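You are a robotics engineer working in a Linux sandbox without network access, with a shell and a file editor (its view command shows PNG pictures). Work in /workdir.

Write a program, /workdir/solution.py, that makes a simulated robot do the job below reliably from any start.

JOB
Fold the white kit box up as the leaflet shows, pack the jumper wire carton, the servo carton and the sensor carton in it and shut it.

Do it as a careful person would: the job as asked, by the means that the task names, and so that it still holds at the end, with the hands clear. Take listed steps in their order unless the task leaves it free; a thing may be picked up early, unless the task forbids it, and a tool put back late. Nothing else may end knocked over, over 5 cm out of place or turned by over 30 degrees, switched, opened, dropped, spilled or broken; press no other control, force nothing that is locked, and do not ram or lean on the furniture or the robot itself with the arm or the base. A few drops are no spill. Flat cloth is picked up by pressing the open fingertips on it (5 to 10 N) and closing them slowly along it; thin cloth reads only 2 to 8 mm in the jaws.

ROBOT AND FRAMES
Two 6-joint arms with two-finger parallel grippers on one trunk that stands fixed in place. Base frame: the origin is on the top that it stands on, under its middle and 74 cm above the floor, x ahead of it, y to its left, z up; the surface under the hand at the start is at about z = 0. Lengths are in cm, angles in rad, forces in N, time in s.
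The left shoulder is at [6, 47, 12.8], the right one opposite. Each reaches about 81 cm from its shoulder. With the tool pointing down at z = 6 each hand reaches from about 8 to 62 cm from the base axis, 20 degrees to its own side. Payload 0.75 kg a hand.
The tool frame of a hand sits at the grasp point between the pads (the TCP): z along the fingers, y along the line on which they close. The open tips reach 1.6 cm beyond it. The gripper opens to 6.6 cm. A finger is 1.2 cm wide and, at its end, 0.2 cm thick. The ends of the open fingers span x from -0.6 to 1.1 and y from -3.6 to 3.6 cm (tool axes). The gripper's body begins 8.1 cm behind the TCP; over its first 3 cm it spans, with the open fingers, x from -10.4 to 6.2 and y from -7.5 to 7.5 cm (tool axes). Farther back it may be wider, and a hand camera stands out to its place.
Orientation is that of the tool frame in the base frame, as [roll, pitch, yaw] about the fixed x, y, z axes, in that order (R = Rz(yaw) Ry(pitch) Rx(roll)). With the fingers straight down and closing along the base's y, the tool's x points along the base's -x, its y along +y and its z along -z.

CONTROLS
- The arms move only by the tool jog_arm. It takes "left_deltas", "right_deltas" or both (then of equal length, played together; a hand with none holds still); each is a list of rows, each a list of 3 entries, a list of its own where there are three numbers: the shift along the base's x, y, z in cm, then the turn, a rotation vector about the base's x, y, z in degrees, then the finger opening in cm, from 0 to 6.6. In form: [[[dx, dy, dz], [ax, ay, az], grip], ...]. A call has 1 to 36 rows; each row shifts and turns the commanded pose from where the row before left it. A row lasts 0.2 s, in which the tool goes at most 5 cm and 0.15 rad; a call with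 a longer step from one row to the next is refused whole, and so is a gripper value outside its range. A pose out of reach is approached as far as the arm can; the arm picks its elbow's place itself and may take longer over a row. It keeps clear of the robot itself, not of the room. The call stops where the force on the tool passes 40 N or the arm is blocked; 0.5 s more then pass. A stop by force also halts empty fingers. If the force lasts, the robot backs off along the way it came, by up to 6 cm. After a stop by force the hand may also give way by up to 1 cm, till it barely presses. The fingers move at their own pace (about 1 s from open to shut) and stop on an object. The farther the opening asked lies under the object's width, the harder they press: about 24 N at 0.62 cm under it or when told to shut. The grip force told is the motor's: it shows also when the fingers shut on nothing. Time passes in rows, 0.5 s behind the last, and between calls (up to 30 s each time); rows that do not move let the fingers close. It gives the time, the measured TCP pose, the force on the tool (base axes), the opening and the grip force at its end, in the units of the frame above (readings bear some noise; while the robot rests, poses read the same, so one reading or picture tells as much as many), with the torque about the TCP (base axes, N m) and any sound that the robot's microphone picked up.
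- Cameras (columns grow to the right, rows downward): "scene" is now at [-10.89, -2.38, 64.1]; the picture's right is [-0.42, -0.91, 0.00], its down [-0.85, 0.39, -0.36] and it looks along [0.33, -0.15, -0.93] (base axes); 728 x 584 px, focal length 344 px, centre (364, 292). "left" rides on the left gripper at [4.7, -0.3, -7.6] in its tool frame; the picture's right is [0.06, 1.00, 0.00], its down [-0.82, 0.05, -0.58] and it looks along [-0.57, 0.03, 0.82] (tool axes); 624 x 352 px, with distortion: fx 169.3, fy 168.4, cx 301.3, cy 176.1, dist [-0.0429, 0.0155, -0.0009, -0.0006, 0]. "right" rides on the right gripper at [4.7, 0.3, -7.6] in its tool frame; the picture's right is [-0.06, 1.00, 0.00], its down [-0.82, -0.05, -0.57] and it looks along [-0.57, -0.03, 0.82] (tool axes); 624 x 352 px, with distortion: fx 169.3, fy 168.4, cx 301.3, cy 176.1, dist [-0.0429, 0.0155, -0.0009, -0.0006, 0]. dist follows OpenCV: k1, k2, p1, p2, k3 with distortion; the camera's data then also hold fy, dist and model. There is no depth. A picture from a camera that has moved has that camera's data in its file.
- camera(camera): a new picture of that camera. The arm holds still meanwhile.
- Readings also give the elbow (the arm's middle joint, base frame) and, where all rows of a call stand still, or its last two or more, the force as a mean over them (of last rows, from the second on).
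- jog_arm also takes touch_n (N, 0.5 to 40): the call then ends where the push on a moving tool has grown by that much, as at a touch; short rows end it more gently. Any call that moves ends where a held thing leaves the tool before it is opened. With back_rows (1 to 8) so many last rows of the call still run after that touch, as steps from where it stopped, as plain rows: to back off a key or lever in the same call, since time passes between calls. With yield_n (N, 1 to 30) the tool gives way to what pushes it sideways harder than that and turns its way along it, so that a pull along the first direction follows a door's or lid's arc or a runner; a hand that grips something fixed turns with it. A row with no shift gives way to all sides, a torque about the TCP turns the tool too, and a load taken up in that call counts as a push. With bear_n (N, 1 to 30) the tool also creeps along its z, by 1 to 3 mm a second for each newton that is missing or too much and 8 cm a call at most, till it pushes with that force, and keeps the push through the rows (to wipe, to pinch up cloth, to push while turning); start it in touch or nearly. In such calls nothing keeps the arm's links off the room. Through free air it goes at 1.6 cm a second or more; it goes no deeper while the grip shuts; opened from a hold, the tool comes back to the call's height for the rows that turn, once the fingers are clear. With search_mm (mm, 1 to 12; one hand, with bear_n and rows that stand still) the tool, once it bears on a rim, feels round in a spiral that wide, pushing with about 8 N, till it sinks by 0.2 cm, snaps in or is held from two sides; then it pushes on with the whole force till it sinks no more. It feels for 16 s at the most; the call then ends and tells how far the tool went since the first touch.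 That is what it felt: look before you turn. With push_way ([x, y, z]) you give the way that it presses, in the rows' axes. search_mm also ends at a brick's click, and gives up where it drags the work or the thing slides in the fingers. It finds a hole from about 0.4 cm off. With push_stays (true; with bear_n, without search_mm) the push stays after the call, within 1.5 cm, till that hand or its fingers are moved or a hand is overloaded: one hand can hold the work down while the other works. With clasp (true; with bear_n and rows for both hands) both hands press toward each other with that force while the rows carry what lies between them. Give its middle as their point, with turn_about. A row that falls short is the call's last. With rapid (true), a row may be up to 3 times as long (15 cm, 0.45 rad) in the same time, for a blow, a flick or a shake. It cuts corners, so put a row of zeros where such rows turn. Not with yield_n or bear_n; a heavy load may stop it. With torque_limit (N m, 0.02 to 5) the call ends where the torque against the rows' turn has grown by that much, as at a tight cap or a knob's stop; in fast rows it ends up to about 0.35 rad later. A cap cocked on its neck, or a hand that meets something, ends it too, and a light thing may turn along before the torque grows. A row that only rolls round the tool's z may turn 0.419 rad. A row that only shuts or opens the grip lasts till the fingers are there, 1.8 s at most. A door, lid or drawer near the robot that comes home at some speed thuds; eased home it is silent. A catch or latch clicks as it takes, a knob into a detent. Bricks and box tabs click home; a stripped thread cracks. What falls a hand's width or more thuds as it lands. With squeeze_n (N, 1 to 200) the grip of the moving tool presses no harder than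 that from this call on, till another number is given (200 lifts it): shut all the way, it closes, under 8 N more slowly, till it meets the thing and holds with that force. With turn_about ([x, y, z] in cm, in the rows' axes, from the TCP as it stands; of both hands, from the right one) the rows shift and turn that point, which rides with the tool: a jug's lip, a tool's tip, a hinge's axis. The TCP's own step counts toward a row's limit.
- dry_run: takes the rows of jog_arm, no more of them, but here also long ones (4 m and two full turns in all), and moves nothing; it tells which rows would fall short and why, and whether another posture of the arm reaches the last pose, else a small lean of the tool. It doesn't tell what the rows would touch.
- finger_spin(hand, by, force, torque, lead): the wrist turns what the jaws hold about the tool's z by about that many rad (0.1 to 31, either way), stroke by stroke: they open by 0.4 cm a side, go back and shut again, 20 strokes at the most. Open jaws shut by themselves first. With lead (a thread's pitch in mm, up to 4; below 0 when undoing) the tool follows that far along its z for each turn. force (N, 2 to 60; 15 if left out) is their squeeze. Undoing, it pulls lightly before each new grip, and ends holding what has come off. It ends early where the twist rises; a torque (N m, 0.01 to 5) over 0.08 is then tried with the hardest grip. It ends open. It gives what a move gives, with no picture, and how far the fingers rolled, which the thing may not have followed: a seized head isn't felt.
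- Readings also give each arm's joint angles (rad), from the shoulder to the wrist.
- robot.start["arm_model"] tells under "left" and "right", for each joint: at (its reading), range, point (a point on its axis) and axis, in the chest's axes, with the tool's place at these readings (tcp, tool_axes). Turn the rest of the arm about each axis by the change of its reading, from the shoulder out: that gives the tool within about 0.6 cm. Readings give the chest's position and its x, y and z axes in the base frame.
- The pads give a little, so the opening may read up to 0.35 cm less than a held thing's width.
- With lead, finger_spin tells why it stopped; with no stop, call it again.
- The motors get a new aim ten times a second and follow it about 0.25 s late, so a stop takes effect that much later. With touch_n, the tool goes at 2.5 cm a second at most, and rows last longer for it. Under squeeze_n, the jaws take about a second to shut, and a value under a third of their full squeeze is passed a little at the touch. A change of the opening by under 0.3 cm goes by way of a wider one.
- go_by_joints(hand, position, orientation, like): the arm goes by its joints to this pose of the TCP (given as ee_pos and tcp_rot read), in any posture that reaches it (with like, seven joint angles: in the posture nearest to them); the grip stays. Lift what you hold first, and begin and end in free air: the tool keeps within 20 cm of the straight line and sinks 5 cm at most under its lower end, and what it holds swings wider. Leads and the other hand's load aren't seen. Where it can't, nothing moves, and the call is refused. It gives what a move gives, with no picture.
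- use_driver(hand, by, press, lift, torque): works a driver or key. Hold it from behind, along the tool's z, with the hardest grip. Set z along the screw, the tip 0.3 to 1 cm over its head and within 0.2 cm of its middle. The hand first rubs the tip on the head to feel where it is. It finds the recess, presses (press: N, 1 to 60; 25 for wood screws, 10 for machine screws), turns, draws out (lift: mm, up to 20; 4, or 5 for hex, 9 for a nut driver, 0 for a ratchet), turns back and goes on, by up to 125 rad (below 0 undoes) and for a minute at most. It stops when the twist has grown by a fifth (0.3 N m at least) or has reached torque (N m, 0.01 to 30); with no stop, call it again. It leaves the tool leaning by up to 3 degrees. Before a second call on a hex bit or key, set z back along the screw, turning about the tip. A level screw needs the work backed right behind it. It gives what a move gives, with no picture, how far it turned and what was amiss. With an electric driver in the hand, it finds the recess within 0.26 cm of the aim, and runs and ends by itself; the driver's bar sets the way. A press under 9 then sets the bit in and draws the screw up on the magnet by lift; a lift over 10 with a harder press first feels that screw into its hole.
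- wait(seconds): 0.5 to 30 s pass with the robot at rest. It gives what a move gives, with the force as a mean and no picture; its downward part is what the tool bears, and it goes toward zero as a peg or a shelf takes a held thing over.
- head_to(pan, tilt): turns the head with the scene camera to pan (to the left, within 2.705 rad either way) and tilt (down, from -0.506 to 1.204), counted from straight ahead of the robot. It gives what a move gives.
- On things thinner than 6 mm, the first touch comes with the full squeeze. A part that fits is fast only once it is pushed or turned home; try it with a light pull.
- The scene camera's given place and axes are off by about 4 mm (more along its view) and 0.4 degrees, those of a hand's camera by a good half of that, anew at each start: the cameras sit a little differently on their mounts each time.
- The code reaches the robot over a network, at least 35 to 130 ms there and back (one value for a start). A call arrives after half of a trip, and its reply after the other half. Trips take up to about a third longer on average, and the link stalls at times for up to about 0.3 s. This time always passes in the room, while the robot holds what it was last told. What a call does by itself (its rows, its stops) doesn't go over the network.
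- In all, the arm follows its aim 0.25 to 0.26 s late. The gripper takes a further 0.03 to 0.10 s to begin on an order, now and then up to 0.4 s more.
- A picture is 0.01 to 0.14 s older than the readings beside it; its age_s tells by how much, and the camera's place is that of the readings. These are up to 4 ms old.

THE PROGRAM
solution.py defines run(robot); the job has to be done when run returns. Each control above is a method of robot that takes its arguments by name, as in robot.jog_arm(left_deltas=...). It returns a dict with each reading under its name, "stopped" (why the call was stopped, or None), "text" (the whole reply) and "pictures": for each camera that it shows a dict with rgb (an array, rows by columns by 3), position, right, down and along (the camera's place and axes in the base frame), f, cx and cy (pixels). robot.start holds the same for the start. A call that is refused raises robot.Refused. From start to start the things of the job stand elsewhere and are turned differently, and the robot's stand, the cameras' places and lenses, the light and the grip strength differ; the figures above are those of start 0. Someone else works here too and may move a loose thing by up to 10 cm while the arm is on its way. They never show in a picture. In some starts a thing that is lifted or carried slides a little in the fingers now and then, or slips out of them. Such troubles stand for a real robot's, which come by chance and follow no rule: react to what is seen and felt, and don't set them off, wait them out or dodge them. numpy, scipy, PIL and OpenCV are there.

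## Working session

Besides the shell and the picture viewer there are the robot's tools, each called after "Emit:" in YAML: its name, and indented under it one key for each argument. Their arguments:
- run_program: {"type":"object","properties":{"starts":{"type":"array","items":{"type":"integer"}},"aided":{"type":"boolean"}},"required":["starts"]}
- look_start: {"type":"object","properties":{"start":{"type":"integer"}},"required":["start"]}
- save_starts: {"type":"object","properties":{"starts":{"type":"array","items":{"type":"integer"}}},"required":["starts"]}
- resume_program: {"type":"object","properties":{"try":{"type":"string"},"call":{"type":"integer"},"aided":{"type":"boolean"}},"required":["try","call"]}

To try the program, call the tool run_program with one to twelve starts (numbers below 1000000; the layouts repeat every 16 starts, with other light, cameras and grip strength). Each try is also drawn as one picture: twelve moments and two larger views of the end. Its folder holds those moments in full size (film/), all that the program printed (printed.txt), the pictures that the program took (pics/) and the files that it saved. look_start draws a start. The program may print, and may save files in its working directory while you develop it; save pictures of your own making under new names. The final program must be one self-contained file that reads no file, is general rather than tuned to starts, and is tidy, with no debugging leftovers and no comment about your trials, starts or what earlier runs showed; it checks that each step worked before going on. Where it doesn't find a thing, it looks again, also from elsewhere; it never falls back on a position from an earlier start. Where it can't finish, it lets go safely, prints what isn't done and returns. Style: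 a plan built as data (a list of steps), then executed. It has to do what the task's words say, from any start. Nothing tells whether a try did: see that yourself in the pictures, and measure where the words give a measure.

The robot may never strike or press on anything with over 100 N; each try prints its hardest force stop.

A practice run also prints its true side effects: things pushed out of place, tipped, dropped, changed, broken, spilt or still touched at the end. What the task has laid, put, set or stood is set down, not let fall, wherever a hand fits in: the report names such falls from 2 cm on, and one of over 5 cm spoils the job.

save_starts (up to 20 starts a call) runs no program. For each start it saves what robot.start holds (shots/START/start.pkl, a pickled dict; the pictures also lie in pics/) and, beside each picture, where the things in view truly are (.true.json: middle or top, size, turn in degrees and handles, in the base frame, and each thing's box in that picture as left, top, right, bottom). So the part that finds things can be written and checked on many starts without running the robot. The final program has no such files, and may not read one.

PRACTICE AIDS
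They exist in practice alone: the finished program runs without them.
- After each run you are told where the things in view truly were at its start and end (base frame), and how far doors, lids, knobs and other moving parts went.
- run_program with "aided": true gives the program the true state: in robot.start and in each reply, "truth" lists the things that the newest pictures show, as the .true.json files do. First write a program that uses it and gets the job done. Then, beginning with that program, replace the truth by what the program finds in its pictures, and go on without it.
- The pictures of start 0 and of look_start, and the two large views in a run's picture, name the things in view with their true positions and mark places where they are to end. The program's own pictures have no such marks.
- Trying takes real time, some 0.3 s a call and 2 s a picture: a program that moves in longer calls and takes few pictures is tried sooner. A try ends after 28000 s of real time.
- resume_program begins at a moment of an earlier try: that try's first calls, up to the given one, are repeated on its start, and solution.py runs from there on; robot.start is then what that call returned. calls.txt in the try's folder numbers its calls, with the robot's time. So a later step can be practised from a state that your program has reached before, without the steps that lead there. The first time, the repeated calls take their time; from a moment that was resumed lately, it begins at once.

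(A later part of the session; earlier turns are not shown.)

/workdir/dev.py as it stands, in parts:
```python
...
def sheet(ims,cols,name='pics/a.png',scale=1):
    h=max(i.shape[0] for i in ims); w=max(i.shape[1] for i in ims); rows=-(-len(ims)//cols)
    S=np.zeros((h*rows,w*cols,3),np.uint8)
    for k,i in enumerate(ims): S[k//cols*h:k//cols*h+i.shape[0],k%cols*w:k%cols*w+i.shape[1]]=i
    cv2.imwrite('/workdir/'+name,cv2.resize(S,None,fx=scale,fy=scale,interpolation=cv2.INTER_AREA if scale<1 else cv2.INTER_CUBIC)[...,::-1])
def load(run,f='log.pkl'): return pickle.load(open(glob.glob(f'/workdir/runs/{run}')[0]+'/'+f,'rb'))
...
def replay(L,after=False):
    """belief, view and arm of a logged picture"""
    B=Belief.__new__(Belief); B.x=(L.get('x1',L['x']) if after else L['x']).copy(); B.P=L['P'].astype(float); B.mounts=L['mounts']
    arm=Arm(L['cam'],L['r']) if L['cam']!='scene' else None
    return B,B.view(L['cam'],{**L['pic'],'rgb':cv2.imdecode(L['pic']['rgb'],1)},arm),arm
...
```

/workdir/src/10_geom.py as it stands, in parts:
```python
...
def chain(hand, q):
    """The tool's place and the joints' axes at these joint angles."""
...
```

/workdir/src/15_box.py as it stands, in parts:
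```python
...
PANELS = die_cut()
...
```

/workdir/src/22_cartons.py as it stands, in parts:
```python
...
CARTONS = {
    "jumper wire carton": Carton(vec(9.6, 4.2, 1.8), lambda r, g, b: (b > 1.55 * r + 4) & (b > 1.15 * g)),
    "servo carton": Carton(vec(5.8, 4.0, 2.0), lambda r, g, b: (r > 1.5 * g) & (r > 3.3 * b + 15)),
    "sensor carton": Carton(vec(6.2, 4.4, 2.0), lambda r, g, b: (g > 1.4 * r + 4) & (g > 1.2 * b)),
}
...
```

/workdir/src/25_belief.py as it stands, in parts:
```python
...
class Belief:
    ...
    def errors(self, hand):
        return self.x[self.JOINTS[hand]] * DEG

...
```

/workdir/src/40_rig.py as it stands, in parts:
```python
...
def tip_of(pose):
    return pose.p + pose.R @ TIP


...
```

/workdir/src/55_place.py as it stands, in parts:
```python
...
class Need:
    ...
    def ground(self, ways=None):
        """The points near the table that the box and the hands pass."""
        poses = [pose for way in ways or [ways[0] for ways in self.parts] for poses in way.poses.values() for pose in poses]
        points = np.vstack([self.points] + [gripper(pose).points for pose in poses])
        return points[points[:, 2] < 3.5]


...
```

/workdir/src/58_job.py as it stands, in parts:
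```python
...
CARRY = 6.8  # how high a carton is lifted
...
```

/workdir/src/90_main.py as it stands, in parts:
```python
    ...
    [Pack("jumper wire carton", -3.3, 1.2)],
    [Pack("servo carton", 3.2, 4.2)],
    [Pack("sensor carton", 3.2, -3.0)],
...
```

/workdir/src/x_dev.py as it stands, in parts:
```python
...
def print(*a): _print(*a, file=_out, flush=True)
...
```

```bash
cd /workdir && grep -vE 'leads|   find|strayed' runs/072_start24/out.txt | sed -n '/== the front wall/,$p' | cut -c1-135 | grep -vE '^Trouble|touch' | sed -n '1,22p'
```

```text
== the front wall worth=2.5 yaw=0 hand=right
   look#235 l 30/171 bad=0.02 d=[-0.   0.1 -0.2] err(-0.04,-0.16,-0.8) 
   look#243 r 67/132 bad=0.01 d=[ 0.1 -0.   0.1] err(-0.08,-0.10,-0.8) 
#245 691s pressed (17.0,6.1,11.0,t0)   |r [  0.01 -19.23  -0.09] F=[ -8 -22   5] g=6.58 |l [0.02 5.11 0.39] F=[-1  6 24] g=0.00
#248 698s ajar (17.0,6.1,11.0,t0) F=3 T=20 
   look#250 r 30/226 bad=0.00 d=[-0.  -0.   0.1] err(-0.11,-0.10,-0.7) 
#250 703s scooped (17.0,6.1,11.0,t0) I=10 F=88 T=67 
   look#258 s 377/421 bad=0.01 d=[0.  0.1 0.1] err(-0.00,-0.17,-0.6) 
#258 726s located (16.9,6.3,11.0,t0) I=0 F=38 T=32 
plan the inner wall room 2.0 move [0. 0. 0.] legs []
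== the inner wall worth=2.0 yaw=0 hand=right
   look#260 l 23/188 bad=0.02 d=[-0.   0.1 -0.3] err(-0.04,-0.07,-0.9) 
   look#268 r 77/242 bad=0.10 d=[ 0.  -0.1  0. ] err(-0.02,-0.14,-0.9) 
#269 748s [40. 33.  0.  4. 25.] (16.9,6.3,11.0,t0) F=41  |r [ -0.12 -14.23   7.88] F=[-6 -9 -2] g=4.37
#270 751s [70 55 12  4 25] (16.9,6.3,11.0,t0) F=81 T=42  |r [-0.02 -7.41  8.32] F=[ -6 -12  -1] g=4.38
#271 753s [86. 80. 15.  4. 25.] (16.9,6.3,11.0,t0) I=9 F=90 T=74  |r [ 0.03 -4.52  5.81] F=[ -6 -12   3] g=4.98
#272 755s [86. 95. 25.  4. 25.] (16.9,6.3,11.0,t0) T=93  |r [ 0.03 -4.61  4.52] F=[1 5 8] g=4.71
   ! 756.2 ['stopped in row 3 (right hand): the held thing left the tool; the commanded pose is now the measured one']
#274 758s [86. 95. 48.  3. 17.] (16.9,6.3,11.0,t0) I=34 Sl=90 F=88 T=96  |r [ 0.03 -5.9   3.5 ] F=[-6 -8  2] g=3.40
   ! 758.8 ['stopped in row 4 (right hand): the held thing left the tool; the commanded pose is now the measured one']
#276 760s [86. 92. 62.  3.  6.] (16.9,6.3,11.0,t0) I=37  |r [-0.05 -6.14  3.38] F=[-5 -7  3] g=2.81
   ! 761.3 ['stopped in row 4 (right hand): the force on the tool passed its limit at 40 N (the readings are from after the']
```

```bash
cd /workdir && grep -h '   held' runs/072*/out.txt | cut -c9-40 | sort | uniq -c | sort -rn | head -5 | tr '\n' ' '; grep -h '   laid' runs/072*/out.txt | awk '{print $2=="None"}' | sort | uniq -c;  for s in 16 21 25; do grep -E '^#.*(86\. (95|92)|shut|rock)' runs/072_start$s/out.txt | sed -E 's/\([-0-9.]+,[-0-9.]+,[-0-9.]+,t[0-9]\)//' | cut -c1-110 | head -4; done;  grep -E '^#' runs/072_start24/out.txt | head -48 | grep -oE ' (Sr|Sl|fr|fl)=-?[0-9]+' | tail -12 | tr -d '\n'; echo; tail -1 runs/072_start24/out.txt | grep -oE "'[a-z]+ (front ear|side)': [-0-9.]+" | tr '\n' ' '; python3 - <<'E'
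from dev import *
a=load('072_start28'); b=load('072_start24')
g=lambda log,n: replay(min(log,key=lambda L:abs(L['n']-n)))[1].rgb
sheet([g(a,253),g(a,265),g(b,268),[replay(L)[1].rgb for L in b if L['cam']=='scene' and L['n']>277][0][130:482,60:684]],2,scale=0.8)
E
```

```text
     28 None       1 [-0.45  0.16 -0.7 ]       1 [-0.43  0.02 -0.7 ]       1 [-0.26  0.21 -0.7 ]       1 [-0.1   0.09 -0.7 ]      32 0
      1 1
#277 768s [86. 95. 25.  4. 25.]  I=14 F=87 T=96  |r [ 0.12 -4.83  4.38] F=[ 1  3 10] g=4.74
#278 770s [86. 95. 48.  3. 17.]  I=28 T=98  |r [ 0.11 -5.59  3.67] F=[-5 -8  5] g=3.44
#280 772s [86. 92. 62.  3.  6.]  I=45  |r [ 0.07 -6.3   3.23] F=[-4 -9  2] g=2.78
#282 776s shut  I=84 F=89 T=82  |r [ 0.12 -7.94  1.8 ] F=[ 3 13 -3] g=1.81
#238 674s [86. 95. 25.  4. 25.]  F=86 T=95 I=11  |l [ 0.21 -4.81  4.49] F=[-1  4  8] g=4.72
#239 676s [86. 95. 48.  3. 17.]  Sl=90 T=97 I=25  |l [ 0.23 -5.6   3.82] F=[-1 -5  4] g=3.45
#240 678s [86. 92. 62.  3.  6.]  F=88 I=40  |l [ 0.24 -5.99  3.32] F=[-3 -8  5] g=2.89
#242 682s shut  F=90 T=70 I=110  |l [ 0.22 -8.07  1.82] F=[ 3 18  5] g=0.86
#313 822s [86. 95. 25.  4. 25.]  I=27 T=89  |r [ 0.23 -4.75  4.11] F=[ 1  4 12] g=4.75
#314 823s [86. 95. 48.  3. 17.]  I=50  |r [ 0.24 -5.62  3.19] F=[-8 -1  2] g=3.42
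#315 824s [86. 92. 62.  3.  6.]  I=54 T=96 F=88  |r [ 0.24 -6.12  2.74] F=[-6 -3 -1] g=2.79
#317 828s shut  I=110 T=70 F=90  |r [ 0.2  -8.11  1.48] F=[5 7 5] g=0.89
 fr=-42 Sr=154 fr=-52 Sr=156 fr=-60 Sr=95 fr=-41 Sl=89 Sl=91 Sr=89 fr=150 fr=90
'right side': 89.8 'left side': 88.5 'right front ear': 99.4 'left front ear': 99.4 
```

View /workdir/pics/a.png

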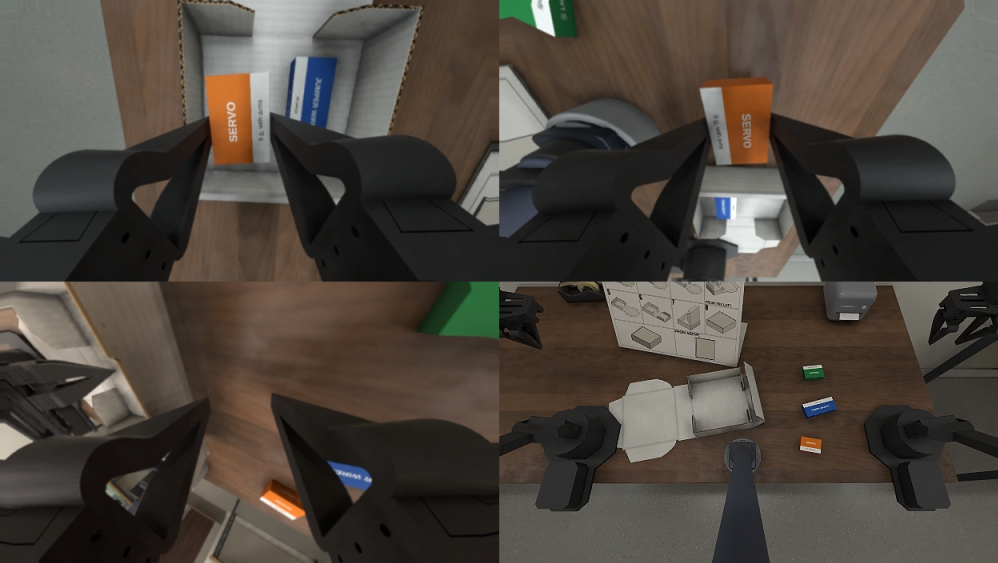

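```bash
cd /workdir
python3 - <<'E'
from dev import *
b=load('072_start24'); old=None
for L in b:
    t=tuple(round(L['true'].get(k,0)) for k in ('right front ear','left front ear','right side','left side','front','top','inner'))
    if t!=old and 190<L['n']<330: print(L['n'],t,end=' ')
    old=t
print(); print(PANELS['right front ear'].outline, PANELS['inner'].outline)
a=load('072_start28'); L=min(a,key=lambda L:abs(L['n']-265)); B,v,arm=replay(L); c=chain('right',arm.q+B.errors('right')); tip=tip_of(c); print(tip)
size,col=CARTONS['servo carton']; m=col(*v.smooth.transpose(2,0,1)); n,bl,st,_=cv2.connectedComponentsWithStats(m.astype(np.uint8)); k=np.argmax(st[1:,4])+1
r,cc=np.nonzero(bl==k); li=v.smooth[r,cc].max(1); uv=np.c_[cc,r][li>0.76*np.percentile(li,70)]; print(cv2.minAreaRect(v.ground(uv.astype(float),tip[2]-.7+2)[:,:2].astype(np.float32)), len(uv),len(r))
g=lambda log,n: replay(min(log,key=lambda L:abs(L['n']-n)))[1].rgb
ns=[L['n'] for L in b if L['cam']=='left' and 250<L['n']<300]; print(ns)
sheet([g(b,n) for n in ns[:2]],2,scale=0.8)
E
```

```text
198 (90, -37, 89, 90, 0, 0, 0) 226 (90, 90, 89, 89, 0, 0, 0) 233 (90, 90, 90, 89, 0, 0, 0) 250 (90, 90, 90, 89, 88, 67, 10) 258 (90, 90, 90, 89, 38, 32, 0) 287 (89, 89, 90, 90, 50, 55, 17) 294 (89, 89, 89, 90, 50, 55, 17) 315 (90, 90, 89, 90, 51, 55, 17) 322 (90, 89, 90, 90, 51, 55, 17) 
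[(9.4, -14.2), (13.1, -14.2), (14.05, -12.5), (14.05, -8.31), (9.4, -8.31)] [(3.35, -19.25), (3.35, -19.5), (6.7, -19.5), (6.7, -19.25), (8.55, -19.25), (8.85, -14.45), (-8.85, -14.45), (-8.55, -19.25), (-6.7, -19.25), (-6.7, -19.5), (-3.35, -19.5), (-3.35, -19.25)]
[15.95  5.99  7.57]
((16.104040145874023, 5.991626739501953), (3.598616600036621, 6.109534740447998), 3.52518892288208) 4798 4945
[260, 289, 296]
```

View /workdir/pics/a.png

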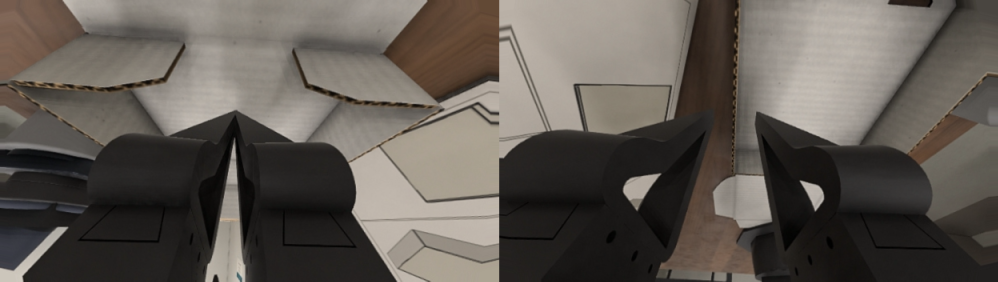

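```bash
cd /workdir; grep -E '^#.*(86\. 92|trouble)' runs/072_start24/out.txt | sed -E 's/\([-0-9.]+,[-0-9.]+,[-0-9.]+,t[0-9]\)//; s/\|l[^|]*//' | cut -c1-100 | sed -n '2,7p'; grep -h '   laid' runs/072*/out.txt | tr -d '[]' | awk '$2!="None"{if ($2*$2>a) a=$2*$2; if ($3*$3>b) b=$3*$3} END {print sqrt(a), sqrt(b)}'; grep -E '^plan' runs/072_start25/out.txt | tail -12 | head -7 | cut -c1-90; grep -B3 -E "^Trouble" runs/072_start31/out.txt | grep -vE 'look|find|^--' | cut -c1-120
```

```text
#277 761s trouble  I=32 T=91  |r [ 0.46 -7.72  3.8 ] F=[5 7 6] g=4.22
#306 829s trouble  fr=101 fl=101  |r [ 0.14 -6.37  6.3 ] F=[-1 -7  2] g=4.63
#340 902s [86. 92. 62.  3.  6.]  F=89 fr=90 fl=90  |r [-0.18 -5.7   5.68] F=[ -6 -15  20] g=2.67
#342 905s trouble  F=87 fr=92 fl=92 T=74  |r [-0.1  -6.68  5.49] F=[ -5 -18  -2] g=3.51
#371 972s trouble  fr=109 fl=109 T=64  |r [-0.05 -6.12  6.47] F=[1 0 6] g=4.65
#402 1044s trouble  fr=103 fl=103  |r [-0.09 -6.34  6.35] F=[-2 -6  3] g=4.66
0.7 1.11
plan the near wing room 2.4 move [  4. -10.  14.] legs [6]
plan the near wing room 2.4 move [0. 0. 0.] legs []
plan the far wing room 1.4 move [0. 0. 0.] legs []
plan the near wing room 1.9 move [0. 0. 0.] legs []
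plan the flap room 1.6 move [  4.   2. -14.] legs [5]
plan the flap room 1.6 move [0. 0. 0.] legs []
plan the lid room -0.3 move [ -8.  14. -14.] legs [8]
#88 230s located (0.6,7.6,-22.0,t0)  
plan the far side room 2.0 move [  8. -18.  49.] legs [13]
   room way hands 48.4 room 0.0 spare 0.37 low 2.7 tip [ 9.85 25.28  2.98]
Trouble with the far side: the left hand has no free way.
#90 236s located (0.6,7.6,-22.0,t0)  
plan the far side room 1.9 move [  8. -18.  49.] legs [12]
   room way hands 46.0 room -0.1 spare 0.37 low 2.7 tip [ 9.77 25.33  2.98]
Trouble with the far side: the left hand has no free way.
   strayed? 0.55 0.55
   strayed? 0.47 0.47
Trouble with the far side: the right hand can't reach where it has to go.
```

```bash
cd /workdir; wc -l src/*; cat mk
```

```text
   123 src/10_geom.py
   104 src/15_box.py
   141 src/20_view.py
    34 src/22_cartons.py
   153 src/25_belief.py
    99 src/28_survey.py
   183 src/30_room.py
   202 src/40_rig.py
    53 src/45_site.py
   184 src/50_hands.py
   153 src/55_place.py
   231 src/58_job.py
   297 src/60_steps.py
   143 src/70_pack.py
    52 src/90_main.py
    88 src/x_dev.py
  2240 total
#!/bin/bash
# ./mk [eN] = dev build ; ./mk final = clean build
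cd /workdir
if [ "$1" = final ]; then cat src/[0-9][0-9]_*.py | grep -v '# DEV$' | sed 's/  # REAL$//' > solution.py
else (cat src/[0-9][0-9]_*.py | grep -v '# REAL$'; cat src/x_dev.py; [ -n "$1" ] && cat exp/$1.py) > solution.py; fi
python3 -m py_compile solution.py
```

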